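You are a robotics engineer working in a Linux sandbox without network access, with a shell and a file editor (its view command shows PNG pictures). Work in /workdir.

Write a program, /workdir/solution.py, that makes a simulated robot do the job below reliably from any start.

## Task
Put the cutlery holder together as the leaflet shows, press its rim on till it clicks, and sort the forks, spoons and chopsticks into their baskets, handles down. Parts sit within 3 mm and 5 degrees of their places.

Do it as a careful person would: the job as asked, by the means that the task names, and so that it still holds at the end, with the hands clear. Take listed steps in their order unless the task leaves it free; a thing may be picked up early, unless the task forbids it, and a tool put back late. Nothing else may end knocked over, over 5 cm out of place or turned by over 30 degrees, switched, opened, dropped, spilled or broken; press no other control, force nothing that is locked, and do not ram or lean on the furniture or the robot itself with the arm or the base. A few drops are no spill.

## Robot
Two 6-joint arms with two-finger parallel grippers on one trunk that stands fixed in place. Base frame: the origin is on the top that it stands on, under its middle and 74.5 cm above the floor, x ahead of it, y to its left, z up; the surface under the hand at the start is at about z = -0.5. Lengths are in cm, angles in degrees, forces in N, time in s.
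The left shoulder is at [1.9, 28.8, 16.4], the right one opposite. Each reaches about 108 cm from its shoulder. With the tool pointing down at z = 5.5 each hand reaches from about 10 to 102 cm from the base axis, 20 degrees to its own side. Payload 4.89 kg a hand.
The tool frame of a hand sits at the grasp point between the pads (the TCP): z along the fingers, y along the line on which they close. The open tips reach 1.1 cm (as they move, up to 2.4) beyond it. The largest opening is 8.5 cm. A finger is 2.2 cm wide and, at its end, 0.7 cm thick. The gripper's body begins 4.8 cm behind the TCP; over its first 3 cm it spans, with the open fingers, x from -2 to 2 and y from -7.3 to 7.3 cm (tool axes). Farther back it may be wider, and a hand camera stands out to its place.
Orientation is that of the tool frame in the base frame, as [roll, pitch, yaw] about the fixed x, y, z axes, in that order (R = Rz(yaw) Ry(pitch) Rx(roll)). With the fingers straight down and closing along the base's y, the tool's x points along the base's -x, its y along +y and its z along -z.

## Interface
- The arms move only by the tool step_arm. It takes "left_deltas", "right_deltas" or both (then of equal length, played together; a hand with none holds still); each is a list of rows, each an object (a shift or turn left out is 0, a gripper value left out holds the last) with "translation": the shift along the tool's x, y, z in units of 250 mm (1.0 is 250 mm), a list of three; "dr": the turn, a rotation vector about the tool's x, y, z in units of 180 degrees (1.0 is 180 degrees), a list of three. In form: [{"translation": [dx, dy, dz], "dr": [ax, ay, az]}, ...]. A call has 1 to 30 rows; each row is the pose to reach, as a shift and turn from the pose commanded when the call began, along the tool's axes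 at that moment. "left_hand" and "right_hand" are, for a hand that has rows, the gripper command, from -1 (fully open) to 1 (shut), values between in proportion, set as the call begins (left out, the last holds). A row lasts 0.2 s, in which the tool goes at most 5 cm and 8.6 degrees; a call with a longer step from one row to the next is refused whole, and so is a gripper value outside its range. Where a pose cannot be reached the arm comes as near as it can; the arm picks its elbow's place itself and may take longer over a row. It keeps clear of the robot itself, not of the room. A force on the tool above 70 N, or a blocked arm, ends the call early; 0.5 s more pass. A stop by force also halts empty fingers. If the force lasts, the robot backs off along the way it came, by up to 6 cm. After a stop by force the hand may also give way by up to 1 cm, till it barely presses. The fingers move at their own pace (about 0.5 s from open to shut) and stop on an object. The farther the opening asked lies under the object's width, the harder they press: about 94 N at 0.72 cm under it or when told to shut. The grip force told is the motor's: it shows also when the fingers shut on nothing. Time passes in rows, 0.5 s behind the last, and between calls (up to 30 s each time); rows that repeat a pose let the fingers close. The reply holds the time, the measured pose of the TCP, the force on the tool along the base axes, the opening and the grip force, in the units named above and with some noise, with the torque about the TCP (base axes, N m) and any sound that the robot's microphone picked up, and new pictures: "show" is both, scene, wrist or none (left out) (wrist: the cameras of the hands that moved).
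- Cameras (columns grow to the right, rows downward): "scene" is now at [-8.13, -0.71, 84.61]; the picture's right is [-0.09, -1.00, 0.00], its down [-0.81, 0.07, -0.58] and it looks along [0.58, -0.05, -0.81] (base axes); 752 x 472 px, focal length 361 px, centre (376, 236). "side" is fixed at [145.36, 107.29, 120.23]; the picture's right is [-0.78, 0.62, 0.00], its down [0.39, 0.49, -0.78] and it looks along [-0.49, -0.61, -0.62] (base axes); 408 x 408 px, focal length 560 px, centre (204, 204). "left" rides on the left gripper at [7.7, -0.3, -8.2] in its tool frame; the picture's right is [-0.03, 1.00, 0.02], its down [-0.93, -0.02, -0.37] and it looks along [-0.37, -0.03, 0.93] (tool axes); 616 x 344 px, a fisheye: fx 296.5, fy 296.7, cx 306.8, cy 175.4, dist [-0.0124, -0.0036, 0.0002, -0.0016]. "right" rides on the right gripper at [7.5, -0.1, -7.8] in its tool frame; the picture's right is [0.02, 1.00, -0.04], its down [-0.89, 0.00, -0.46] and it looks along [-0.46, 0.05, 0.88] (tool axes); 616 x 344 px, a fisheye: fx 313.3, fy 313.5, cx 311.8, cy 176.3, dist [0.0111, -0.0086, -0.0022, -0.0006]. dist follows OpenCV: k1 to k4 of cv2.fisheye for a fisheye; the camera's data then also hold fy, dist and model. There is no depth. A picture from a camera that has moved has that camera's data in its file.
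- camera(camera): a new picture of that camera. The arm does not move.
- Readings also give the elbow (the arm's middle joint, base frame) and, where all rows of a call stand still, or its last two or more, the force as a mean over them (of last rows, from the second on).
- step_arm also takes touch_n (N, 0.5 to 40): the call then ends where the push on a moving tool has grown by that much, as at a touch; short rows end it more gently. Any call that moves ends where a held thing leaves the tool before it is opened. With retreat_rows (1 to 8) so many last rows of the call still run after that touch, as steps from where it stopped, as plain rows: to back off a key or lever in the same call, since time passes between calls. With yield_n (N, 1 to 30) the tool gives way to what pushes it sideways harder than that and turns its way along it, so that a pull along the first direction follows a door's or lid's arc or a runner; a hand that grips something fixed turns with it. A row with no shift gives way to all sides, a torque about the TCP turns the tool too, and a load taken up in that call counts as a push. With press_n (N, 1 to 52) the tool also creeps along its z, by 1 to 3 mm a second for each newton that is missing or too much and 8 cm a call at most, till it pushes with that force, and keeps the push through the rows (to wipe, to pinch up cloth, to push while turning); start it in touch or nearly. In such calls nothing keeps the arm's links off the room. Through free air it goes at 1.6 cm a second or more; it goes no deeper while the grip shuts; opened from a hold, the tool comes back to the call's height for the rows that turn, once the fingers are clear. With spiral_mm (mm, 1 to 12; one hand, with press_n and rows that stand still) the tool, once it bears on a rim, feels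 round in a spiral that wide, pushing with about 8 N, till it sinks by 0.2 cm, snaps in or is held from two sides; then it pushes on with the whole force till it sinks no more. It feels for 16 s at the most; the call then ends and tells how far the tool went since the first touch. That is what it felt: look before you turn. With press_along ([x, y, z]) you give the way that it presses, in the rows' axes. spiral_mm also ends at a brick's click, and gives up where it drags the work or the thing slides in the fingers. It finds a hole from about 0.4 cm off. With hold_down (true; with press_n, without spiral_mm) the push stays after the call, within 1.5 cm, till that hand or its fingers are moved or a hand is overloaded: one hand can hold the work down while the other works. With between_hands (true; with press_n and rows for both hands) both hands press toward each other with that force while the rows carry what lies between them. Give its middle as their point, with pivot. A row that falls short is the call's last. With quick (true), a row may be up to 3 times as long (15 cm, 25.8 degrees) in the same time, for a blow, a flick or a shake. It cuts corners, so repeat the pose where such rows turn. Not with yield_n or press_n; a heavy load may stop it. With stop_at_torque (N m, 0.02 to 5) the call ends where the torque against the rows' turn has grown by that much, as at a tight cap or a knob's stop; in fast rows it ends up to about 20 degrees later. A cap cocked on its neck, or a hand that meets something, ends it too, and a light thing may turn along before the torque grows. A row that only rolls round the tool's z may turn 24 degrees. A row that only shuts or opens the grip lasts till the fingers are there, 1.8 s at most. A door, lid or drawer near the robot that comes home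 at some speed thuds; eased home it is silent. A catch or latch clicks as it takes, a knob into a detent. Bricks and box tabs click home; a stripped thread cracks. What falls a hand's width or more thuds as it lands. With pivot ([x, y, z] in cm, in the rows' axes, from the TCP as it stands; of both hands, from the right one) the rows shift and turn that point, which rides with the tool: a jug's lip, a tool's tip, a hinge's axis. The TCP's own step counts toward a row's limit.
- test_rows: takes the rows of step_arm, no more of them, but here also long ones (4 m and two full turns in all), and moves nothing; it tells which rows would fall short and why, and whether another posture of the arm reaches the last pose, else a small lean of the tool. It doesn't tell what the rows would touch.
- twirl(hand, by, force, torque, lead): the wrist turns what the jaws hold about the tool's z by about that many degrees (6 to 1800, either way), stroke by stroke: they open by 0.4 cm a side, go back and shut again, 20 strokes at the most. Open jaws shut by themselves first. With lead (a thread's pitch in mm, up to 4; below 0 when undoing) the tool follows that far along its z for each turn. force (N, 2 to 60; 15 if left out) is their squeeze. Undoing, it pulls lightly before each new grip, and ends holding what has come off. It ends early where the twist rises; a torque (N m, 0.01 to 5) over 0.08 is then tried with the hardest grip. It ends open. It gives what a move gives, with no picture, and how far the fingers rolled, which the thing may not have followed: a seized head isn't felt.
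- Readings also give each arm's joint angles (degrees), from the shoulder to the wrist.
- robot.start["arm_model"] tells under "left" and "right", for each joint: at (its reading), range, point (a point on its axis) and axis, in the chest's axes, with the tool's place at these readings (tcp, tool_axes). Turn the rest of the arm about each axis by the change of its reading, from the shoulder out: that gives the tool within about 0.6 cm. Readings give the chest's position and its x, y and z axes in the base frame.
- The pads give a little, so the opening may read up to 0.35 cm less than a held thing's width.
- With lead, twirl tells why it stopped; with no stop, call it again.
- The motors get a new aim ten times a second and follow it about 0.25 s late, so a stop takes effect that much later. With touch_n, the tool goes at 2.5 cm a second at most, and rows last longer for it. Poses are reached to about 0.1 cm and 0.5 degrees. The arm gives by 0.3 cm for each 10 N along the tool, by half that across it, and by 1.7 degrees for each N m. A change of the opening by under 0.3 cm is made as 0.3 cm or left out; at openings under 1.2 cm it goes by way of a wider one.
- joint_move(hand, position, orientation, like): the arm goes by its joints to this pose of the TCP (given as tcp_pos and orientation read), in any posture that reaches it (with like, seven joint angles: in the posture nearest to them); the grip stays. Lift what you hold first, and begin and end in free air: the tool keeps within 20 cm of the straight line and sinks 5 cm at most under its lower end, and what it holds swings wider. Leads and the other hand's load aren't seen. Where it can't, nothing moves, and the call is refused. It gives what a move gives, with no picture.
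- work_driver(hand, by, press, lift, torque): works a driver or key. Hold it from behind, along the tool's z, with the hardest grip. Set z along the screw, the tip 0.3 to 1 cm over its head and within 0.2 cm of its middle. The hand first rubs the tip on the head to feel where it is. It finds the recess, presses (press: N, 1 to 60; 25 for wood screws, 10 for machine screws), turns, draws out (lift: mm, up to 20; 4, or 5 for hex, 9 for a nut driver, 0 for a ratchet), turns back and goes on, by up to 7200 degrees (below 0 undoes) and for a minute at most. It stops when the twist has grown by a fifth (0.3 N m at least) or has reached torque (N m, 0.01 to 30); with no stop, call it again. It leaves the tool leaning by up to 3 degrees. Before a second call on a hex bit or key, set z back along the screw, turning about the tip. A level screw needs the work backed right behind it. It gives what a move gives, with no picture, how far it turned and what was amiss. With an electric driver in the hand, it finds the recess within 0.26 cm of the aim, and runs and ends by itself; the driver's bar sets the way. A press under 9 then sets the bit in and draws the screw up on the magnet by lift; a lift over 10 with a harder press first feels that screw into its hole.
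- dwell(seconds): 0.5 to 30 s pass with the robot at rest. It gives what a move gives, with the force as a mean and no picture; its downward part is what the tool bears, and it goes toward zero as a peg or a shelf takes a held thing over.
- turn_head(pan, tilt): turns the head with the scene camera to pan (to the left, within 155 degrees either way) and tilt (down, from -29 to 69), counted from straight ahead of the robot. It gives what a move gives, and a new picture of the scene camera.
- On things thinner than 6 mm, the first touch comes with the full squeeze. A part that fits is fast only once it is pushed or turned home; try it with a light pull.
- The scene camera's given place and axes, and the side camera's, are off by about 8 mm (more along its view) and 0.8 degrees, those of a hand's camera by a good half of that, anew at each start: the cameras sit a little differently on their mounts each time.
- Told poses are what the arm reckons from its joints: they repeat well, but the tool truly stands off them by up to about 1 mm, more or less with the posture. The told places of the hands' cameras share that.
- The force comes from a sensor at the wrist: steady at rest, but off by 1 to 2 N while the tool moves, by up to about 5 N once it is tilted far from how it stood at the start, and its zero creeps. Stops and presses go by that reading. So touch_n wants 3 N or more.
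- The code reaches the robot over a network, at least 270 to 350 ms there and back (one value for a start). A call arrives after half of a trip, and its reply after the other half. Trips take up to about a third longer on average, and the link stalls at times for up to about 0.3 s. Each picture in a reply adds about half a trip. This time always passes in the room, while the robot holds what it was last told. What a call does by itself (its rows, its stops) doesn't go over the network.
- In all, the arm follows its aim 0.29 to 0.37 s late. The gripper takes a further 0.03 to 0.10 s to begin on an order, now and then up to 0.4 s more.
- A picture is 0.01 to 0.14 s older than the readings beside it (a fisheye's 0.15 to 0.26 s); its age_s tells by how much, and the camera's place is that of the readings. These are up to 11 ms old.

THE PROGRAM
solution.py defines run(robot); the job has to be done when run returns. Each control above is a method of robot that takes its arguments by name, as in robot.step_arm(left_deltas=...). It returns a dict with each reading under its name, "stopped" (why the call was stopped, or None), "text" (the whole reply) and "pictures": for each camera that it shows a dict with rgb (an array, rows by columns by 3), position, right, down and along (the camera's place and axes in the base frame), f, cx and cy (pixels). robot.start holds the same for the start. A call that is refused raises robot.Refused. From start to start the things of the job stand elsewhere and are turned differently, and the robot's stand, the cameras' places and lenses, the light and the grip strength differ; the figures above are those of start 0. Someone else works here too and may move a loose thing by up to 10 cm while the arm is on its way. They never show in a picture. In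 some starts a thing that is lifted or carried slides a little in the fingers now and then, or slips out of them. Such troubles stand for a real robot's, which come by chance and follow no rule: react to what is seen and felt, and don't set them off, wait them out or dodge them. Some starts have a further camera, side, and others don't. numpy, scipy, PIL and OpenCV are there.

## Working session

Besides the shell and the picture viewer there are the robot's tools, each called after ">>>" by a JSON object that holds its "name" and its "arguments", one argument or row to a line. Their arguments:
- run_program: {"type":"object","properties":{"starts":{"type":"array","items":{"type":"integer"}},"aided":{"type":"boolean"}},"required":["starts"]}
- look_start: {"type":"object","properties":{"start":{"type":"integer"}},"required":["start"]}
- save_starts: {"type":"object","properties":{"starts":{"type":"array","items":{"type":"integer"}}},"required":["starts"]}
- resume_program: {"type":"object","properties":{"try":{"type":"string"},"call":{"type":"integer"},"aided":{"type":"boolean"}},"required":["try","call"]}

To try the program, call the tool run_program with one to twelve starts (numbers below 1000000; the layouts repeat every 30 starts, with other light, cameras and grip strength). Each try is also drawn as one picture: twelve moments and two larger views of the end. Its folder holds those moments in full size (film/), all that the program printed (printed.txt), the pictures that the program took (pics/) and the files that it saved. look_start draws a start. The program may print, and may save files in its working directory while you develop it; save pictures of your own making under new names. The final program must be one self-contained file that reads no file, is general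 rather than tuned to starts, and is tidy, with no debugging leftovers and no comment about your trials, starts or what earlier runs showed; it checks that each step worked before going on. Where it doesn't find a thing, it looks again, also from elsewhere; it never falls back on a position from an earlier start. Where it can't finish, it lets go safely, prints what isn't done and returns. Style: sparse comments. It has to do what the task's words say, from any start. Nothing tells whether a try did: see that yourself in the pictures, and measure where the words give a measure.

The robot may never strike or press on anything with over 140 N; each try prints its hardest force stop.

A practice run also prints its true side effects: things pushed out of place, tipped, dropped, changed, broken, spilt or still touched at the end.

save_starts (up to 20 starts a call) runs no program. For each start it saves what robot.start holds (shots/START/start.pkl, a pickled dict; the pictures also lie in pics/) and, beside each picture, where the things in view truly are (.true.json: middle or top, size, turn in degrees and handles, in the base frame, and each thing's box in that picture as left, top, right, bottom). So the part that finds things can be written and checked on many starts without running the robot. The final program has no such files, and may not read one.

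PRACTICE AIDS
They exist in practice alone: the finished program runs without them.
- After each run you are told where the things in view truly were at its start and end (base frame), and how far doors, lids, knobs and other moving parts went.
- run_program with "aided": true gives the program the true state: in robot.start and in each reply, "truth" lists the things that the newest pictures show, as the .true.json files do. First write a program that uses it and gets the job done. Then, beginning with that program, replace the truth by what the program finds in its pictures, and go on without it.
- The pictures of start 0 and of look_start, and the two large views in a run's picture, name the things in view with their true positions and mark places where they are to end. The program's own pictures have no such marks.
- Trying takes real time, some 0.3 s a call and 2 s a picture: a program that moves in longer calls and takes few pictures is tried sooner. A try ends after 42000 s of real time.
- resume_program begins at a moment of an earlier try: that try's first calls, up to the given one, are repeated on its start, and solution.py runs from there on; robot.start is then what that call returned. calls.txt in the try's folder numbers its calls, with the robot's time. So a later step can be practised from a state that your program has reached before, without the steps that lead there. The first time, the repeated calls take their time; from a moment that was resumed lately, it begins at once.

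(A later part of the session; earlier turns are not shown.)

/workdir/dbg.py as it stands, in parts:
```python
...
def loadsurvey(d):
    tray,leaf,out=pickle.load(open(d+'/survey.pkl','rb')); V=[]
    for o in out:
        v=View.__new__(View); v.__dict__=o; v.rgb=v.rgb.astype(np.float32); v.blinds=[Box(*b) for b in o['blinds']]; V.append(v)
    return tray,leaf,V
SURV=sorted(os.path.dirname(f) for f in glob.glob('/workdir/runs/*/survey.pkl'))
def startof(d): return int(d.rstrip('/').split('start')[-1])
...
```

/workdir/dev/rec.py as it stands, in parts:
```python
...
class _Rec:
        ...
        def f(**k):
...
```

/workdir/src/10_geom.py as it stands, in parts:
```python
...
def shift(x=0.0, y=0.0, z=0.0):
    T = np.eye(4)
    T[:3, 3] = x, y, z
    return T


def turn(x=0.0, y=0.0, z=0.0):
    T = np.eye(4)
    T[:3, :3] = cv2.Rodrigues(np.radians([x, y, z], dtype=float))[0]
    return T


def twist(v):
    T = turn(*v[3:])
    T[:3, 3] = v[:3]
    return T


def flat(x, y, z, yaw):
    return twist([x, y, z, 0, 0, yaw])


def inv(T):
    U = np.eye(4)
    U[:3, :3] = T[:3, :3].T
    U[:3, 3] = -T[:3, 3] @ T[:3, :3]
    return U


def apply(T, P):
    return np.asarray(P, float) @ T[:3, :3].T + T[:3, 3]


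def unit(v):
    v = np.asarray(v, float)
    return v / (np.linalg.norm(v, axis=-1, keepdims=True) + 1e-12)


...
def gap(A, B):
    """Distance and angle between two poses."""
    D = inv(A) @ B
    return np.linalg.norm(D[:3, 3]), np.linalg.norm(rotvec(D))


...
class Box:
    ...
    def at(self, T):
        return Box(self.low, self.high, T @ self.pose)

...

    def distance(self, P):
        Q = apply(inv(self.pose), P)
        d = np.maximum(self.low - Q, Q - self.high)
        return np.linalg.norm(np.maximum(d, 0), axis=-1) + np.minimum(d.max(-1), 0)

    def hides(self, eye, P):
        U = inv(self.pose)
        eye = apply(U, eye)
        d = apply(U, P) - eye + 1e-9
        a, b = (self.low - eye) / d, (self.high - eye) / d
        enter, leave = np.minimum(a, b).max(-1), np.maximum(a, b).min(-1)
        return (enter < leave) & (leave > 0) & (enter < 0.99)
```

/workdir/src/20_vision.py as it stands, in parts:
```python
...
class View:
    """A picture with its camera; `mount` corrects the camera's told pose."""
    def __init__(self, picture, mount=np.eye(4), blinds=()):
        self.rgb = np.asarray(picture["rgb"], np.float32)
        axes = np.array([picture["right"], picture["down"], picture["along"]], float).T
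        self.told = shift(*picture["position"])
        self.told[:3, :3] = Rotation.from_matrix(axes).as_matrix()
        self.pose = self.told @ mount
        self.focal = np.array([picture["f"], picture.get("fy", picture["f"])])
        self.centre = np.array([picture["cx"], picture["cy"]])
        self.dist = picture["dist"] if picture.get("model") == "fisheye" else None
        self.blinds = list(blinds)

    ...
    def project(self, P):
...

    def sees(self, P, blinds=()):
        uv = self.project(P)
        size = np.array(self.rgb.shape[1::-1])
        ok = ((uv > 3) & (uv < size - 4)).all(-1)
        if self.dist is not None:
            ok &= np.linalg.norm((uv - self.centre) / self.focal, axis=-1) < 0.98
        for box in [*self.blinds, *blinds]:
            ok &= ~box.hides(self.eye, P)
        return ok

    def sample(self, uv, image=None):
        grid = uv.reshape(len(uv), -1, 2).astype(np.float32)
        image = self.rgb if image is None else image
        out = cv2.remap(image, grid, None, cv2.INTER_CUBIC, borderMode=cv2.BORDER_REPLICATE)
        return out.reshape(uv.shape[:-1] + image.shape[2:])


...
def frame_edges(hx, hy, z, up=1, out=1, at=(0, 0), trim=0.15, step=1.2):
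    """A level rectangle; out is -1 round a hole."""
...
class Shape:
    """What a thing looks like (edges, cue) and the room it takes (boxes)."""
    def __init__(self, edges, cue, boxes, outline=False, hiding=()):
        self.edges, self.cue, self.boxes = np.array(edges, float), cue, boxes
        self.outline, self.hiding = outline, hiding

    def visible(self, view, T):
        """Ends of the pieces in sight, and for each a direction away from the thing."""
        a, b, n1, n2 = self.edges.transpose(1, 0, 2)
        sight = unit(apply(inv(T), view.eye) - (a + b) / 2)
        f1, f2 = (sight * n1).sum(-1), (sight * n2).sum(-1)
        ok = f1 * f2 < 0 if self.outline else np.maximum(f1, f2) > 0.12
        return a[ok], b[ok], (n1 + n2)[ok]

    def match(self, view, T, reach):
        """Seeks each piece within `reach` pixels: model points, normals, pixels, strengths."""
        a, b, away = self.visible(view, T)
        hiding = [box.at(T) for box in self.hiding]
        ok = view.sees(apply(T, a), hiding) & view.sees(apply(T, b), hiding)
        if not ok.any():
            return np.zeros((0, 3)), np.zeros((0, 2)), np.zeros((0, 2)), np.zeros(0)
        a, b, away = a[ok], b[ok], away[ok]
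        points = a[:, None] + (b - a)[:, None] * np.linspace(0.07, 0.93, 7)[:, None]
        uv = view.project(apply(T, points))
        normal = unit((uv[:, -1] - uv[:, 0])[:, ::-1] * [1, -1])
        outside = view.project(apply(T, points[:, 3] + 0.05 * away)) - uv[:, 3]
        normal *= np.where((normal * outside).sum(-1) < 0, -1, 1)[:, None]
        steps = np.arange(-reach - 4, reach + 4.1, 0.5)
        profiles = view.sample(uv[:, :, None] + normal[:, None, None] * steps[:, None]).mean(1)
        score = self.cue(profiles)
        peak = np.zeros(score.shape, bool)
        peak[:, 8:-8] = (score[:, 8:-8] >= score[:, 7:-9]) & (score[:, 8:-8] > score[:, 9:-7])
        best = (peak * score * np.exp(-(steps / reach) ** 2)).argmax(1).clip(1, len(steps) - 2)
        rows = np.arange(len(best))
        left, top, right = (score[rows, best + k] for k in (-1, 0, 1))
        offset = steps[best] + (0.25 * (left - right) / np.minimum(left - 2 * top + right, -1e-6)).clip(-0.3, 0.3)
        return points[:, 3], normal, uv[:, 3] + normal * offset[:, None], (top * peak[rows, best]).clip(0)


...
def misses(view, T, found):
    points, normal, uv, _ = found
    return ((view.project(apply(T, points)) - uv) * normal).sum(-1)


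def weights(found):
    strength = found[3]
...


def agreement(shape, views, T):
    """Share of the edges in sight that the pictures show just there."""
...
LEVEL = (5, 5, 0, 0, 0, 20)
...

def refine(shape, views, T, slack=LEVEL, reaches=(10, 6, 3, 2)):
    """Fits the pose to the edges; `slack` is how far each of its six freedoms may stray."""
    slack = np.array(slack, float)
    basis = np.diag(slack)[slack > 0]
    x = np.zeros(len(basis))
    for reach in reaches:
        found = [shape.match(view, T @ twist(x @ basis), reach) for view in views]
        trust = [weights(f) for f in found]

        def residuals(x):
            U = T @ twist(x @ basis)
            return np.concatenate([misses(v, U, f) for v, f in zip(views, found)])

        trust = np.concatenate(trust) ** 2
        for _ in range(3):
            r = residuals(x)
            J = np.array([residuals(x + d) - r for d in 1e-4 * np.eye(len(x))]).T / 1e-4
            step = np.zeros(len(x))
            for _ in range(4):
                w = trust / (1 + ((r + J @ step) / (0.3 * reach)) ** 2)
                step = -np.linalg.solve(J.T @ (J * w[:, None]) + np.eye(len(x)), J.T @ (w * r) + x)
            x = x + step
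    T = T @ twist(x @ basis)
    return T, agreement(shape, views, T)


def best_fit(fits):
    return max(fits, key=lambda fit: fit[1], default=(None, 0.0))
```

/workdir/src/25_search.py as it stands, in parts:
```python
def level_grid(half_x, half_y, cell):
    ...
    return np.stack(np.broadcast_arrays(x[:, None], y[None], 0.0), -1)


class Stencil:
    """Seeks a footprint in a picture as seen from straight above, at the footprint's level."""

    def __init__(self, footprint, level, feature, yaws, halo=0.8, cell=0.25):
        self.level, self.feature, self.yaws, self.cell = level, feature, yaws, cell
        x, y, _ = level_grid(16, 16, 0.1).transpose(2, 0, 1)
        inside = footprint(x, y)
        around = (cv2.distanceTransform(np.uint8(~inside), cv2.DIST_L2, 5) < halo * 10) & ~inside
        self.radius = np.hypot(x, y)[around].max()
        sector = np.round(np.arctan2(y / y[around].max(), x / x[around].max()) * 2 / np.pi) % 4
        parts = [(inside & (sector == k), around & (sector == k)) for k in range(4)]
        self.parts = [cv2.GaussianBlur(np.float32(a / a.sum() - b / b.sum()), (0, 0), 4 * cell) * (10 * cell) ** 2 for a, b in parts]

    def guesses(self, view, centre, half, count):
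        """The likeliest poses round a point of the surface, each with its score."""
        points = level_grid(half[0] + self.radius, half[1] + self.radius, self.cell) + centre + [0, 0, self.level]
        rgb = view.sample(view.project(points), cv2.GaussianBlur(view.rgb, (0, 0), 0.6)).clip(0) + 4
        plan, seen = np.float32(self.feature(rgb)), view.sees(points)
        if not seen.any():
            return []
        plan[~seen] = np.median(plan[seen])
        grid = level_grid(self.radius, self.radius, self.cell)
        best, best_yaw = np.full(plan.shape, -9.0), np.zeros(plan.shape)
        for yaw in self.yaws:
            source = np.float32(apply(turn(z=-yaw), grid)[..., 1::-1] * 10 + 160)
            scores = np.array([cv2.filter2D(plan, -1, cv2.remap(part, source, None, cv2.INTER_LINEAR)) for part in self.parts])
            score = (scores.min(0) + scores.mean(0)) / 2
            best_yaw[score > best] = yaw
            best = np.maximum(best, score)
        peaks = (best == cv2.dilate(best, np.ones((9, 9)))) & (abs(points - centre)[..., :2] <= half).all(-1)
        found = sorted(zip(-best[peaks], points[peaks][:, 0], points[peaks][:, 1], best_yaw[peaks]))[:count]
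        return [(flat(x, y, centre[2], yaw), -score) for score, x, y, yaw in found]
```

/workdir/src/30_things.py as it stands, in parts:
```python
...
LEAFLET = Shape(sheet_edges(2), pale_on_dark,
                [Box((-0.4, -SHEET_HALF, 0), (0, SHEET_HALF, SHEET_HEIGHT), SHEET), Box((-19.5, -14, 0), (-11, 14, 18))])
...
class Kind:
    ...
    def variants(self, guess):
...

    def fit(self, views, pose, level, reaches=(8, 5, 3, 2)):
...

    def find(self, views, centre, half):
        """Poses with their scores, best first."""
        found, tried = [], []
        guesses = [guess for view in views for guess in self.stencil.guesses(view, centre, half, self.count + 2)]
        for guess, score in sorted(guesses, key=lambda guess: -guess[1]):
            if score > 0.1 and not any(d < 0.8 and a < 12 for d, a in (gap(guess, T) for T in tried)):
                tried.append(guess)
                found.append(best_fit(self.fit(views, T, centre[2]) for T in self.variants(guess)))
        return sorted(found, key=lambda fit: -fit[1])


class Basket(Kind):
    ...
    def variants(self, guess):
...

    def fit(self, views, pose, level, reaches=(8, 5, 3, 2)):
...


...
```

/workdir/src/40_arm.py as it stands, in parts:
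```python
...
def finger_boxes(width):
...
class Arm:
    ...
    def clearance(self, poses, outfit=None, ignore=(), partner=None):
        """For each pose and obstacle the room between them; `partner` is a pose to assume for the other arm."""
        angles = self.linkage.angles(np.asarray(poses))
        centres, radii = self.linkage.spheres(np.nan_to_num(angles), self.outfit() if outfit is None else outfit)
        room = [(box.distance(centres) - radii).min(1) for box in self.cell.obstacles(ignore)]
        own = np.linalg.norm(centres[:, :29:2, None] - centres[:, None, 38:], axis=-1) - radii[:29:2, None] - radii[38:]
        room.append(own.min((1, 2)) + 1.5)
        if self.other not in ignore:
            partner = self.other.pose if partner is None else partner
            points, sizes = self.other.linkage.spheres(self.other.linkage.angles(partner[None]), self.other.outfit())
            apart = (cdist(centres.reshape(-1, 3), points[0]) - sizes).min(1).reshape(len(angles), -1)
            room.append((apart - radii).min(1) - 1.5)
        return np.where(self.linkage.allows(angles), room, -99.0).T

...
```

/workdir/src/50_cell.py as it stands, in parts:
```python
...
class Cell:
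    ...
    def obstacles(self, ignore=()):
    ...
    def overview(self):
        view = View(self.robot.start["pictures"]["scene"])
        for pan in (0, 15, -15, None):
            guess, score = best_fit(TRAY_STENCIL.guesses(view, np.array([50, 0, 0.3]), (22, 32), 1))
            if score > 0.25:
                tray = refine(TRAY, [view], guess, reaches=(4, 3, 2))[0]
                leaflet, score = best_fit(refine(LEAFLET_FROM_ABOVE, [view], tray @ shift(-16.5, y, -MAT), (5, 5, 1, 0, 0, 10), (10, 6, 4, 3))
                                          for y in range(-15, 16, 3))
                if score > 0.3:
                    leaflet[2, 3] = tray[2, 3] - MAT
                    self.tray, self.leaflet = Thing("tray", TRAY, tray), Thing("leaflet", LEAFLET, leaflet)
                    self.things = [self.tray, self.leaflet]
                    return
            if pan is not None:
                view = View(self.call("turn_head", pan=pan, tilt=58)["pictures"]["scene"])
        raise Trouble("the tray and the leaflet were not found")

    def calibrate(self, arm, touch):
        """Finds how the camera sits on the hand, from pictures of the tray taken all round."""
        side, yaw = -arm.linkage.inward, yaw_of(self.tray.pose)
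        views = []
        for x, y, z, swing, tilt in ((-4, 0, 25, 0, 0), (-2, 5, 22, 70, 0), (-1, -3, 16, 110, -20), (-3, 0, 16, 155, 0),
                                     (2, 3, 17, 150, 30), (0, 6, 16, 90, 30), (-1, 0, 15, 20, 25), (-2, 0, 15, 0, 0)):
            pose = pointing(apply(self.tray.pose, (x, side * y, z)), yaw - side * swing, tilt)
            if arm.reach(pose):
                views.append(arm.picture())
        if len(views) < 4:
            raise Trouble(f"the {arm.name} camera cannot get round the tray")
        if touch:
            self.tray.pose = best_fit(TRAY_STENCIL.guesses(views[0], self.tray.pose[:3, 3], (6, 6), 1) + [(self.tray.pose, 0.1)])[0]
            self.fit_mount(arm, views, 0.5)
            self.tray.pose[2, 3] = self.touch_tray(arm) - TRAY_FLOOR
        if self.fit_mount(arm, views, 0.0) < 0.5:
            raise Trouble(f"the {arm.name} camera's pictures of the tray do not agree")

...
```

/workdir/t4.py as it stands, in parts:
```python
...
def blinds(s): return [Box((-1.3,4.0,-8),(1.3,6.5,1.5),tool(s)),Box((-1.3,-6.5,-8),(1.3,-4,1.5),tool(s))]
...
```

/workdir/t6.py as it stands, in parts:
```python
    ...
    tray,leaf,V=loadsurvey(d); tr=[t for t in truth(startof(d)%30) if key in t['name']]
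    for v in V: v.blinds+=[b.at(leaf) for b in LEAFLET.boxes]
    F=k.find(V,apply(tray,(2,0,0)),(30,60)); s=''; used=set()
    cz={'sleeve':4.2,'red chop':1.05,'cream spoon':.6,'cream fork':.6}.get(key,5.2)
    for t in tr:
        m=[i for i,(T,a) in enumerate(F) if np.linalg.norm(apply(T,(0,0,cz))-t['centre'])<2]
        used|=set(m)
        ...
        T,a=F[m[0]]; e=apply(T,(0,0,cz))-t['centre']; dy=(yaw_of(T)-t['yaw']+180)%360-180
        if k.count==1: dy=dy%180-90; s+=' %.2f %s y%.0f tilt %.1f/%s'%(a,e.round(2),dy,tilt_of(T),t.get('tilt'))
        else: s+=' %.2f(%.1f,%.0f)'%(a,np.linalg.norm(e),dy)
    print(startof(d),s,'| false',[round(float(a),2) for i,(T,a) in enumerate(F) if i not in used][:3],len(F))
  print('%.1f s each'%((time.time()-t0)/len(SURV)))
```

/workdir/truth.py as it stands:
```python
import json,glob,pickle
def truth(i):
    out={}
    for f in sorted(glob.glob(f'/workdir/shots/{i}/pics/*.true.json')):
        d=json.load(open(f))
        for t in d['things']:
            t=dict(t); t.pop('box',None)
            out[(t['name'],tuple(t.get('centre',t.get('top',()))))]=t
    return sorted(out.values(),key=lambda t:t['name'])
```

```bash
cd /workdir && kill -- -$(cat /tmp/bash_jobs.1000/e938e146c8cb/pid); python - <<'E'
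s=open('src/10_geom.py').read()
a=s.index('    def distance(self')
s=s[:a].rstrip()+'''


class Boxes:
    """Many boxes, tested against many points at once."""

    def __init__(self, boxes):
        self.back = np.array([shift(*-(box.low + box.high) / 2) @ inv(box.pose) for box in boxes]).reshape(-1, 4, 4)
        self.half = np.array([(box.high - box.low) / 2 for box in boxes]).reshape(-1, 3, 1)

    def local(self, P):
        return self.back[:, :3, :3] @ P.reshape(-1, 3).T + self.back[:, :3, 3:]

    def distances(self, P):
        d = abs(self.local(P)) - self.half
        return (np.linalg.norm(np.maximum(d, 0), axis=1) + np.minimum(d.max(1), 0)).reshape(-1, *P.shape[:-1])

    def hide(self, eye, P):
        eye = self.local(eye)
        d = self.local(P) - eye + 1e-9
        middle, spread = -eye / d, self.half / abs(d)
        enter, leave = (middle - spread).max(1), (middle + spread).min(1)
        return ((enter < leave) & (leave > 0) & (enter < 0.99)).any(0).reshape(P.shape[:-1])
'''
open('src/10_geom.py','w').write(s)

s=open('src/20_vision.py').read()
s=s.replace('''        for box in [*self.blinds, *blinds]:
            ok &= ~box.hides(self.eye, P)
        return ok''','''        ok[ok] = ~self.blinds.hide(self.eye, P[ok])
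        return ok''').replace("def sees(self, P, blinds=()):","def sees(self, P):").replace("self.blinds = list(blinds)","self.blinds = Boxes(blinds)")
s=s.replace("self.outline, self.hiding = outline, hiding","self.outline, self.hiding = outline, Boxes(hiding)")
s=s.replace('''        sight = unit(apply(inv(T), view.eye) - (a + b) / 2)
''','''        eye = apply(inv(T), view.eye)
        sight = unit(eye - (a + b) / 2)
''').replace('''        return a[ok], b[ok], (n1 + n2)[ok]''','''        ok &= ~self.hiding.hide(eye, self.edges[:, :2]).any(1)
        return a[ok], b[ok], (n1 + n2)[ok]''')
s=s.replace('''        hiding = [box.at(T) for box in self.hiding]
        ok = view.sees(apply(T, a), hiding) & view.sees(apply(T, b), hiding)
''','''        ok = view.sees(apply(T, [a, b])).all(0)
''')
a=s.index('def refine('); b=s.index('def best_fit')
s=s[:a]+'''def refine(shape, views, T, slack=LEVEL, reaches=(10, 6, 3, 2)):
    """Fits the pose to the edges; `slack` is how far each of its six freedoms may stray."""
    slack, x, start = np.array(slack, float), np.zeros(6), T
    for reach in reaches:
        rows = [np.zeros((0, 8))]
        for view in views:
            points, normal, uv, _ = found = shape.match(view, T, reach)
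            miss = ((view.project(apply(T, points + 0.01 * np.eye(4)[:, None, :3])) - uv) * normal).sum(-1)
            pull = (miss[:3] - miss[3]).T / 0.01
            rows.append(np.c_[pull, np.radians(np.cross(points, pull)), miss[3], weights(found) ** 2])
        rows = np.vstack(rows)
        J, miss, trust, step = rows[:, :6] * slack, rows[:, 6], rows[:, 7], np.zeros(6)
        for _ in range(8):
            w = trust / (1 + ((miss + J @ step) / (0.3 * reach)) ** 2)
            step = -np.linalg.solve(J.T @ (J * w[:, None]) + np.eye(6), J.T @ (w * miss) + x)
        x += step
        T = start @ twist(x * slack)
    return T, agreement(shape, views, T)


def nearest_views(views, shape, T, count=3):
    points = apply(T, np.vstack([box.grid() for box in shape.boxes]))
    worth = np.array([view.sees(points).mean() / np.linalg.norm(view.eye - T[:3, 3]) for view in views])
    return [views[i] for i in np.argsort(-worth)[:count] if worth[i] >= 0.35 * worth.max()]


'''+s[b:]
open('src/20_vision.py','w').write(s)

s=open('src/25_search.py').read()
a=s.index('    def guesses(')
s=s[:a]+'''    def guesses(self, views, centre, half, count):
        """The likeliest poses round a point of the surface, each with its score."""
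        points = level_grid(half[0] + self.radius + 1, half[1] + self.radius + 1, self.cell) + centre + [0, 0, self.level]
        plan, cover = np.zeros((2, *points.shape[:2]), np.float32)
        for view in views:
            seen = cv2.resize(np.float32(view.sees(points[::3, ::3])), plan.shape[::-1]) > 0.9
            weight = seen * (40 / np.linalg.norm(points - view.eye, axis=-1)) ** 6
            rgb = view.sample(view.project(points), cv2.GaussianBlur(view.rgb, (0, 0), 0.6)).clip(0) + 4
            plan += weight * self.feature(rgb)
            cover += weight
        plan /= cover + 1e-9
        grid = level_grid(self.radius, self.radius, self.cell)

        def turned(kernel, yaw):
            return cv2.remap(kernel, np.float32(apply(turn(z=-yaw), grid)[..., 1::-1] * 10 + 160), None, cv2.INTER_LINEAR)

        best, best_yaw = np.full(plan.shape, -9, np.float32), np.zeros(plan.shape)
        for yaw in self.yaws:
            score = cv2.filter2D(plan, -1, turned(self.whole, yaw))
            best_yaw[score > best] = yaw
            best = np.maximum(best, score)
        peaks = (best == cv2.dilate(best, np.ones((7, 7)))) & (abs(points - centre)[..., :2] <= half).all(-1)
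        found, r = [], len(grid) // 2
        for i, j in np.argwhere(peaks)[np.argsort(-best[peaks])[:60]]:
            scores = [(plan[i - r:i + r + 1, j - r:j + r + 1] * turned(part, best_yaw[i, j])).sum() for part in self.parts]
            found.append((flat(*points[i, j, :2], centre[2], best_yaw[i, j]), (best[i, j] + min(scores)) / 2))
        return sorted(found, key=lambda guess: -guess[1])[:count]
'''
s=s.replace('''        parts = [(inside & (sector == k), around & (sector == k)) for k in range(4)]
        self.parts = [cv2.GaussianBlur(np.float32(a / a.sum() - b / b.sum()), (0, 0), 4 * cell) * (10 * cell) ** 2 for a, b in parts]''','''        parts = [(inside, around)] + [(inside & (sector == k), around & (sector == k)) for k in range(4)]
        self.whole, *self.parts = [cv2.GaussianBlur(np.float32(a / a.sum() - b / b.sum()), (0, 0), 4 * cell) * (10 * cell) ** 2
                                   for a, b in parts]''').replace("in a picture as seen","in pictures as seen")
open('src/25_search.py','w').write(s)

s=open('src/30_things.py').read()
s=s.replace('''        guesses = [guess for view in views for guess in self.stencil.guesses(view, centre, half, self.count + 2)]
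        for guess, score in sorted(guesses, key=lambda guess: -guess[1]):
            if score > 0.1 and not any(d < 0.8 and a < 12 for d, a in (gap(guess, T) for T in tried)):
                tried.append(guess)
                found.append(best_fit(self.fit(views, T, centre[2]) for T in self.variants(guess)))
''','''        for guess, score in self.stencil.guesses(views, centre, half, 2 * self.count + 2):
            if score > 0.05:
                near = nearest_views(views, self.shape, guess)
                found.append(best_fit(self.fit(near, T, centre[2]) for T in self.variants(guess)) + (score,))
''').replace("found, tried = [], []","found = []")
open('src/30_things.py','w').write(s)
s=open('src/40_arm.py').read()
s=s.replace("room = [(box.distance(centres) - radii).min(1) for box in self.cell.obstacles(ignore)]","room = list((Boxes(self.cell.obstacles(ignore)).distances(centres) - radii).min(-1))")
open('src/40_arm.py','w').write(s)
s=open('src/50_cell.py').read()
s=s.replace("guesses(view, np","guesses([view], np").replace("guesses(views[0], ","guesses(views[:1], ")
open('src/50_cell.py','w').write(s)
s=open('dbg.py').read()
s=s.replace("v.blinds=[Box(*b) for b in o['blinds']]","v.blinds=Boxes([Box(*b) for b in o['blinds']]+[b.at(leaf) for b in LEAFLET.boxes])")
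open('dbg.py','w').write(s)
s=open('t6.py').read()
s=s.replace("    for v in V: v.blinds+=[b.at(leaf) for b in LEAFLET.boxes]\n","").replace("(T,a) in","(T,a,g) in").replace("T,a=F","T,a,g=F").replace("' %.2f %s y","' %.2f/%.2f %s y").replace("%(a,","%(a,g,").replace("' %.2f(","' %.2f/%.2f(").replace("round(float(a),2)","'%.2f/%.2f'%(a,g)")
open('t6.py','w').write(s)
E
timeout 500 python -u t6.py sleeve rim green blue 'red fork' 'red chop' 'cream spoon' 'cream fork' | tr -d "'"
```

```text
== sleeve
0  0.83/0.36 [ 0.08  0.02 -0.03] y0 tilt 0.0/0 | false [0.58/0.22, 0.53/0.21] 4
32  0.77/0.24 [ 0.05  0.07 -0.1 ] y0 tilt 0.0/0 | false [0.54/0.19, 0.52/0.17, 0.28/0.12] 4
33  0.71/0.33 [ 0.   -0.   -0.07] y1 tilt 0.0/0 | false [0.57/0.22, 0.48/0.20, 0.33/0.13] 4
37  0.76/0.42 [-0.02  0.   -0.04] y0 tilt 0.0/0 | false [0.56/0.19, 0.51/0.25, 0.31/0.22] 4
39  0.71/0.27 [0.25 0.08 0.06] y-0 tilt 0.0/0 | false [0.53/0.21, 0.52/0.15, 0.44/0.10] 4
43  0.75/0.14 [ 0.06  0.01 -0.12] y0 tilt 0.0/0 | false [0.54/0.23, 0.49/0.22] 4
49  0.80/0.15 [0.09 0.06 0.04] y1 tilt 0.0/0 | false [0.58/0.25, 0.56/0.16] 4
56  0.76/0.48 [ 0.07 -0.02 -0.16] y-0 tilt 0.0/0 | false [0.53/0.20, 0.51/0.24] 4
59  0.85/0.13 [ 0.09 -0.01 -0.03] y-0 tilt 0.0/0 | false [0.69/0.21, 0.61/0.22] 4
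0.9 s each
== rim
0  | false [0.90/0.22, 0.66/0.13, 0.65/0.12] 4
32  | false [0.83/0.24, 0.58/0.10, 0.56/0.16] 4
33  | false [0.82/0.25, 0.63/0.14, 0.56/0.14] 4
37  | false [0.88/0.24, 0.63/0.12, 0.59/0.11] 4
39  | false [0.78/0.21, 0.56/0.12, 0.55/0.14] 4
43  | false [0.78/0.23, 0.58/0.13, 0.51/0.15] 4
49  | false [0.84/0.28, 0.63/0.10, 0.62/0.14] 4
56  | false [0.89/0.15, 0.65/0.09, 0.52/0.10] 4
59  | false [0.85/0.24, 0.63/0.13, 0.59/0.16] 4
0.8 s each
== green
0  0.85/0.32 [-0.07  0.03 -0.  ] y-0 tilt 0.4/0 | false [0.41/0.11, 0.40/0.14] 4
32  0.68/0.12 [ 0.12  0.25 -0.34] y1 tilt 5.7/0 | false [0.40/0.08, 0.00/0.07, 0.00/0.06] 4
33  0.71/0.16 [-0.09 -0.04 -0.19] y0 tilt 0.1/0 | false [0.37/0.09, 0.34/0.11, 0.33/0.12] 4
37  0.87/0.24 [ 0.02  0.01 -0.07] y0 tilt 0.3/0 | false [0.42/0.13, 0.33/0.12] 4
39  0.81/0.30 [0.18 0.11 0.02] y-0 tilt 0.2/0 | false [0.46/0.13, 0.42/0.11, 0.36/0.12] 4
43  0.81/0.16 [ 0.16  0.04 -0.15] y-1 tilt 7.7/8 | false [0.39/0.11, 0.33/0.09] 4
49  0.78/0.13 [ 0.   -0.03  0.14] y0 tilt 1.4/0 | false [0.42/0.07, 0.00/0.15, 0.00/0.07] 4
56  0.79/0.18 [-0.   -0.04 -0.21] y1 tilt 0.7/0 | false [0.34/0.08] 4
59  0.76/0.24 [ 0.   -0.04 -0.02] y0 tilt 0.3/0 | false [0.47/0.15, 0.37/0.11, 0.00/0.10] 4
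0.7 s each
== blue
0  0.84/0.15 [ 0.    0.05 -0.01] y0 tilt 0.3/0 | false [0.40/0.10, 0.00/0.11] 4
32  0.81/0.32 [ 0.   -0.03 -0.01] y-0 tilt 0.4/0 | false [0.49/0.18, 0.22/0.15] 4
33  0.75/0.16 [ 0.05 -0.07  0.02] y-1 tilt 0.3/0 | false [0.42/0.11, 0.00/0.09, 0.00/0.09] 4
37  0.87/0.31 [ 0.    0.02 -0.04] y0 tilt 0.4/0 | false [0.39/0.19, 0.39/0.19, 0.34/0.16] 4
39  0.69/0.28 [-0.   -0.    0.02] y1 tilt 1.7/0 | false [0.41/0.14, 0.37/0.12] 4
43  0.81/0.32 [-0.01 -0.01  0.04] y0 tilt 0.4/0 | false [0.45/0.16, 0.44/0.13, 0.40/0.13] 4
49  0.78/0.39 [ 0.09 -0.17 -0.04] y1 tilt 0.7/0 | false [0.43/0.14, 0.42/0.19, 0.38/0.15] 4
56  0.79/0.35 [ 0.04 -0.08 -0.28] y1 tilt 0.9/0 | false [0.48/0.15, 0.41/0.13] 4
59  0.79/0.34 [ 0.09 -0.05  0.06] y-0 tilt 0.4/0 | false [0.42/0.14, 0.40/0.16] 4
0.8 s each
== red fork
0  0.80/0.44 [-0.    0.08 -0.11] y1 tilt 10.6/11 | false [0.40/0.22, 0.40/0.24, 0.36/0.21] 4
32  0.76/0.26 [-0.18 -0.01  0.06] y0 tilt 1.0/0 | false [0.47/0.13, 0.46/0.13, 0.00/0.13] 4
33  0.81/0.40 [ 1.02 -0.08 -0.03] y2 tilt 7.2/9 | false [0.41/0.25, 0.41/0.21, 0.35/0.23] 4
37  0.85/0.39 [ 0.18 -0.49 -0.13] y-0 tilt 0.5/0 | false [0.33/0.20, 0.32/0.24] 4
39  0.76/0.30 [ 0.95  0.64 -0.01] y-0 tilt 10.5/13 | false [0.36/0.27, 0.36/0.23, 0.26/0.23] 4
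43  0.81/0.44 [ 0.04 -0.02 -0.21] y-0 tilt 5.3/5 | false [0.39/0.22, 0.36/0.24] 4
49  0.78/0.38 [-0.07 -0.14 -0.01] y-1 tilt 10.0/11 | false [0.40/0.21, 0.39/0.22, 0.00/0.24] 4
56  0.84/0.33 [-0.03  0.03 -0.13] y0 tilt 0.2/0 | false [0.43/0.24, 0.34/0.18, 0.25/0.20] 4
59  0.69/0.30 [ 0.14 -0.54 -0.43] y1 tilt 10.5/10 | false [0.46/0.22, 0.45/0.22, 0.40/0.22] 4
0.7 s each
== red chop
0  0.93/0.62(0.1,0) 0.94/0.57(0.1,0) 0.93/0.58(0.2,0) 0.93/0.57(0.1,-0) | false [0.76/0.53, 0.76/0.43, 0.73/0.52] 10
32  0.94/0.56(0.1,0) 0.93/0.49(0.1,-0) 0.81/0.51(0.2,0) 0.81/0.51(0.2,1) | false [0.66/0.55, 0.66/0.51, 0.65/0.53] 10
33  MISS 0.92/0.60(0.2,0) 0.82/0.56(0.2,1) 0.83/0.53(0.1,0) | false [0.85/0.56, 0.78/0.55, 0.71/0.56] 10
37  0.93/0.53(0.2,-0) 0.94/0.53(0.2,-0) 0.94/0.58(0.1,0) 0.93/0.60(0.1,-0) | false [0.82/0.54, 0.79/0.55, 0.77/0.57] 10
39  MISS 0.94/0.49(0.2,0) 0.81/0.55(0.2,1) MISS | false [0.78/0.50, 0.62/0.54, 0.55/0.54] 10
43  0.93/0.56(0.2,0) 0.94/0.60(0.1,-0) 0.92/0.52(0.1,-0) MISS | false [0.79/0.56, 0.79/0.53, 0.77/0.56] 10
49  0.92/0.52(0.2,0) 0.93/0.54(0.2,0) 0.92/0.53(0.2,0) 0.89/0.54(0.2,0) | false [0.79/0.52, 0.70/0.51, 0.69/0.50] 10
56  0.88/0.50(0.1,-0) MISS 0.94/0.52(0.0,-0) 0.93/0.52(0.0,0) | false [0.83/0.53, 0.81/0.53, 0.76/0.52] 10
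59  0.87/0.46(0.2,0) 0.85/0.42(0.2,-0) 0.84/0.51(0.1,0) 0.84/0.46(0.2,0) | false [0.77/0.47, 0.77/0.48, 0.75/0.43] 10
0.9 s each
== cream spoon
0  0.94/0.66(0.0,-0) 0.93/0.60(0.1,0) 0.94/0.62(0.1,-0) 0.94/0.67(0.1,0) | false [0.79/0.47, 0.77/0.55, 0.75/0.45] 10
32  0.91/0.68(0.3,-0) 0.94/0.67(0.1,-0) 0.91/0.59(0.2,-0) 0.93/0.65(0.1,0) | false [0.76/0.51, 0.73/0.50, 0.72/0.51] 10
33  0.92/0.69(0.2,0) 0.92/0.67(0.1,0) 0.85/0.54(0.2,1) 0.89/0.70(0.1,-1) | false [0.80/0.43, 0.78/0.44, 0.71/0.39] 10
37  0.93/0.65(0.2,-0) 0.94/0.61(0.1,-0) 0.94/0.67(0.1,0) 0.93/0.64(0.0,-0) | false [0.80/0.43, 0.75/0.43, 0.75/0.42] 10
39  0.90/0.57(0.3,1) 0.90/0.62(0.3,0) 0.86/0.64(0.1,0) 0.90/0.67(0.2,1) | false [0.79/0.41, 0.73/0.49, 0.72/0.45] 10
43  0.92/0.65(0.2,-0) 0.95/0.60(0.1,0) 0.93/0.54(0.1,-0) 0.92/0.65(0.1,-0) | false [0.76/0.46, 0.75/0.49, 0.74/0.43] 10
49  0.90/0.63(0.2,0) 0.92/0.61(0.1,0) 0.83/0.60(0.2,0) 0.77/0.62(0.1,0) | false [0.74/0.36, 0.71/0.43, 0.70/0.52] 10
56  0.92/0.67(0.2,-0) 0.93/0.65(0.2,1) 0.91/0.61(0.1,-0) 0.93/0.59(0.1,0) | false [0.76/0.49, 0.75/0.43, 0.73/0.51] 10
59  0.83/0.59(0.1,1) 0.85/0.57(0.2,0) 0.93/0.59(0.0,1) 0.94/0.69(0.1,-0) | false [0.75/0.49, 0.74/0.49, 0.70/0.35] 10
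1.0 s each
== cream fork
0  0.91/0.58(0.1,0) 0.94/0.63(0.0,-0) 0.93/0.56(0.1,0) 0.94/0.63(0.0,-1) | false [0.75/0.50, 0.72/0.58, 0.69/0.48] 10
32  0.91/0.60(0.3,-0) 0.93/0.61(0.2,0) 0.91/0.60(0.1,0) 0.88/0.66(0.2,-0) | false [0.71/0.59, 0.70/0.58, 0.66/0.59] 10
33  0.92/0.54(0.2,-0) 0.87/0.57(0.2,0) 0.86/0.57(0.2,0) 0.81/0.47(0.2,1) | false [0.68/0.58, 0.65/0.50, 0.64/0.59] 10
37  0.94/0.59(0.2,0) 0.93/0.53(0.1,0) 0.92/0.53(0.1,-0) 0.92/0.53(0.1,-1) | false [0.72/0.56, 0.71/0.53, 0.70/0.58] 10
39  0.94/0.50(0.1,0) 0.88/0.61(0.2,-1) 0.89/0.54(0.2,0) 0.86/0.50(0.2,-0) | false [0.70/0.50, 0.69/0.57, 0.69/0.61] 10
43  0.95/0.64(0.2,-0) 0.95/0.56(0.1,0) 0.94/0.53(0.1,1) 0.91/0.55(0.1,1) | false [0.72/0.56, 0.68/0.52, 0.68/0.43] 10
49  0.87/0.64(0.1,-0) 0.89/0.55(0.1,-0) 0.77/0.60(0.3,-0) 0.89/0.45(0.1,-0) | false [0.67/0.52, 0.66/0.48, 0.64/0.53] 10
56  0.94/0.57(0.2,-0) 0.92/0.52(0.1,1) 0.92/0.51(0.1,0) 0.91/0.62(0.1,-0) | false [0.69/0.59, 0.68/0.56, 0.68/0.59] 10
59  0.83/0.52(0.1,-0) 0.83/0.48(0.1,0) 0.92/0.58(0.1,-0) 0.93/0.50(0.1,-0) | false [0.81/0.50, 0.70/0.58, 0.68/0.57] 10
0.8 s each
```

```bash
cd /workdir && cat >> dbg.py <<'E'
class Log:
    def __init__(s,d):
        s.d=d=glob.glob('/workdir/runs/'+d)[-1] if not os.path.isdir(d) else d; s.start,s.calls=pickle.load(open(d+'/log.pkl','rb'))
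    def readings(s,n):
        r=dict(s.start)
        for c in s.calls[:n]:
            if isinstance(c[2],dict): r.update(c[2])
        return r
    def tool(s,n,h):
        r=s.readings(n); T=shift(*r[h+'_tcp_pos']); T[:3,:3]=Rotation.from_euler('xyz',r[h+'_orientation'],degrees=True).as_matrix(); return T
    def pic(s,n):
        h,p=next(iter(s.calls[n-1][2]['pictures'].items())); return h,dict(p,rgb=cv2.imread('%s/pics/%03d_%s.png'%(s.d,n,h))[:,:,::-1].copy())
    def shots(s): return [(n+1,c[1]['camera']) for n,c in enumerate(s.calls) if c[0]=='camera']
    def view(s,n,mount=np.eye(4)):
        r=s.readings(n); return View(s.pic(n)[1],mount,[b.at(s.tool(n,h)) for h in ('left','right') for b in finger_boxes(r[h+'_width'])])
E
cat > t7.py <<'E'
from dbg import *
import re
def tray(d): return Shape(frame_edges(d[0],d[1],d[2],trim=1)+frame_edges(d[3],d[4],0,-1,trim=1),black_on_wood,[],True)
d0=np.array([4.1,12.401,1.6,4.1,12.401]); sh=tray(d0); mid=sh.edges[:,:2].mean(1); D=np.array([(tray(d0+1e-6*e).edges[:,:2].mean(1)-mid)/1e-6 for e in np.eye(5)]); out=[]
for d in SURV[1:]:
    L=Log(d); txt=open(d+'/notes.txt').read(); z=float(re.search(r'touch_tray.*-> (\S+)',txt)[1])-.6
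    fm=[(int(a),h) for a,h in re.findall(r'#(\d+) +fit_mount \((\w+)',txt)]
    for n,h in (fm[0],fm[2]):
        V=[L.view(i) for i,c in L.shots() if c==h and i<=n]; T0=loadsurvey(d)[0]; T0[2,3]=z; x=np.zeros(14)
        def setx(x):
            for v in V: v.pose=v.told@twist(x[:6])
            return T0@flat(x[6],x[7],0,x[8])
        for reach in (12,8,4,2,2):
            T=setx(x); F=[sh.match(v,T,reach) for v in V]; I=[np.linalg.norm(f[0][:,None]-mid,axis=-1).argmin(1) for f in F]
            def res(x):
                T=setx(x); return np.concatenate([misses(v,T,(f[0]+np.tensordot(x[9:],D[:,i],1),)+f[1:])*weights(f) for v,f,i in zip(V,F,I)]+[x[:6]*.5,x[9:]*(30 if reach>4 else 1)])
            x=least_squares(res,x,loss='cauchy',f_scale=reach*.3).x
        print(startof(d),h,x[:9],d0+x[9:],'%.2f'%np.median(abs(res(x)))); out.append(d0+x[9:])
print(np.median(out,0))
E
python t7.py
```

```text
[ WARN:0@0.276] global loadsave.cpp:275 findDecoder imread_('/workdir/runs/012_start32/pics/004_left.png'): can't open/read file: check file path/integrity
Traceback (most recent call last):
  File "/workdir/t7.py", line 9, in <module>
    V=[L.view(i) for i,c in L.shots() if c==h and i<=n]; T0=loadsurvey(d)[0]; T0[2,3]=z; x=np.zeros(14)
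       ~~~~~~^^^
  File "/workdir/dbg.py", line 48, in view
    r=s.readings(n); return View(s.pic(n)[1],mount,[b.at(s.tool(n,h)) for h in ('left','right') for b in finger_boxes(r[h+'_width'])])
                                 ~~~~~^^^
  File "/workdir/dbg.py", line 45, in pic
    h,p=next(iter(s.calls[n-1][2]['pictures'].items())); return h,dict(p,rgb=cv2.imread('%s/pics/%03d_%s.png'%(s.d,n,h))[:,:,::-1].copy())
                                                                             ~~~~~~~~~~~~~~~~~~~~~~~~~~~~~~~~~~~~~~~~~~~^^^^^^^^^^
TypeError: 'NoneType' object is not subscriptable
```

```bash
cd /workdir && ls runs/012_start32 runs/012_start32/pics runs/012_start33/pics | tr '\n' ' '; head -8 runs/012_start32/calls.txt; du -sh runs; df -h /workdir | tail -1
```

```text
runs/012_start32: calls.txt film film.png log.pkl notes.txt pics printed.txt solution.py survey.pkl  runs/012_start32/pics: 000_left.json 000_left.png 000_right.json 000_right.png 000_scene.json 000_scene.png 000_side.json 000_side.png 002_left.json 002_left.png 005_left.json 005_left.png 007_left.json 007_left.png 010_left.json 010_left.png 012_left.json 012_left.png 015_left.json 015_left.png 017_left.json 017_left.png 020_left.json 020_left.png 032_left.json 032_left.png 034_left.json 034_left.png 040_right.json 040_right.png 042_right.json 042_right.png 045_right.json 045_right.png 047_right.json 047_right.png 050_right.json 050_right.png 052_right.json 052_right.png 055_right.json 055_right.png 057_right.json 057_right.png 060_right.json 060_right.png 062_right.json 062_right.png 065_right.json 065_right.png 069_left.json 069_left.png 071_left.json 071_left.png 074_left.json 074_left.png  runs/012_start33/pics: 000_left.json 000_left.png 000_right.json 000_right.png 000_scene.json 000_scene.png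 000_side.json 000_side.png 002_right.json 002_right.png 005_right.json 005_right.png 009_right.json 009_right.png 011_right.json 011_right.png 014_right.json 014_right.png 016_right.json 016_right.png 019_right.json 019_right.png 021_right.json 021_right.png 034_right.json 034_right.png 036_right.json 036_right.png 040_left.json 040_left.png 043_left.json 043_left.png 045_left.json 045_left.png 048_left.json 048_left.png 051_left.json 051_left.png 053_left.json 053_left.png 056_left.json 056_left.png 058_left.json 058_left.png 061_left.json 061_left.png 065_right.json 065_right.png 067_right.json 067_right.png 070_right.json 070_right.png 1 2.5 s step_arm
2 2.8 s camera
3 6.3 s step_arm
4 6.6 s camera
5 9.3 s step_arm
6 9.6 s camera
7 12.4 s step_arm
8 12.7 s camera
266M	runs
/dev/vda        252G  1.9G   80G   3% /
```

```bash
cd /workdir && python - <<'E'
s=open('dbg.py').read()
s=s.replace("""return h,dict(p,rgb=cv2.imread('%s/pics/%03d_%s.png'%(s.d,n,h))[:,:,::-1].copy())""","""f=sorted(glob.glob('%s/pics/*_%s.png'%(s.d,h)),key=lambda f:int(os.path.basename(f).split('_')[0]))[sum(1 for c in s.calls[:n] if isinstance(c[2],dict) and h in c[2]['pictures'])]; return h,dict(p,rgb=cv2.imread(f)[:,:,::-1].copy())""")
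open('dbg.py','w').write(s)
E
python t7.py
```

```text
32 left [-0.38 -0.18 -0.02 -0.33  0.49  0.58 -0.1  -0.01 -0.03] [ 4.08 12.33  1.57  4.01 12.4 ] 0.13
32 right [-0.36 -0.07 -0.3  -0.13  0.71  0.11  0.    0.01 -0.02] [ 4.11 12.43  1.49  4.08 12.43] 0.11
33 right [ 0.08  0.34  0.11  0.79  0.28  0.54 -0.03  0.01 -0.19] [ 4.11 12.41  1.51  4.05 12.4 ] 0.10
33 left [-0.09 -0.11 -0.64 -0.34  0.08 -0.53  0.   -0.01 -0.06] [ 4.12 12.42  1.4   4.09 12.42] 0.06
37 right [ 0.21  0.4  -0.16 -0.31  0.02 -0.58  0.01  0.01 -0.04] [ 4.1  12.41  1.54  4.04 12.4 ] 0.12
37 left [-0.45  0.15 -0.42 -0.19  0.49  0.19 -0.01 -0.01  0.02] [ 4.12 12.43  1.5   4.07 12.4 ] 0.09
39 left [-0.49  0.28 -0.21 -0.29  0.07 -0.4   0.03 -0.03  0.27] [ 4.09 12.37  1.52  4.04 12.39] 0.12
39 right [-0.24  0.18 -0.52  0.27  0.01 -0.15  0.01  0.    0.01] [ 4.12 12.47  1.35  4.13 12.45] 0.09
43 right [-0.14  0.2  -0.68 -0.07  0.02 -0.26  0.01 -0.02 -0.06] [ 4.1  12.41  1.44  4.09 12.4 ] 0.11
43 left [ 0.28 -0.03  0.19 -0.07 -0.37 -0.09  0.   -0.01  0.01] [ 4.1  12.41  1.47  4.06 12.41] 0.13
49 right [ 0.09  0.39 -0.43 -0.29  0.03  0.25  0.07 -0.09 -0.34] [ 4.12 12.42  1.5   4.05 12.39] 0.09
49 left [ 0.11  0.13  0.38  0.07  0.17 -0.14 -0.02  0.   -0.05] [ 4.09 12.36  1.6   4.   12.41] 0.09
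56 right [ 0.45  0.48 -1.16  0.17 -0.26  0.11  0.    0.02  0.07] [ 4.1  12.39  1.44  4.05 12.4 ] 0.13
56 left [ 0.44  0.01  0.02 -0.45 -0.05 -0.13 -0.01 -0.01  0.  ] [ 4.09 12.37  1.49  4.05 12.37] 0.08
59 left [ 0.01  0.03 -0.99 -0.02 -0.07 -0.47 -0.06  0.02 -0.03] [ 4.11 12.42  1.45  4.06 12.4 ] 0.13
59 right [ 0.4   0.04 -1.41 -0.37  0.1   0.6   0.01  0.01 -0.06] [ 4.11 12.41  1.43  4.08 12.4 ] 0.14
[ 4.1  12.41  1.49  4.06 12.4 ]
```

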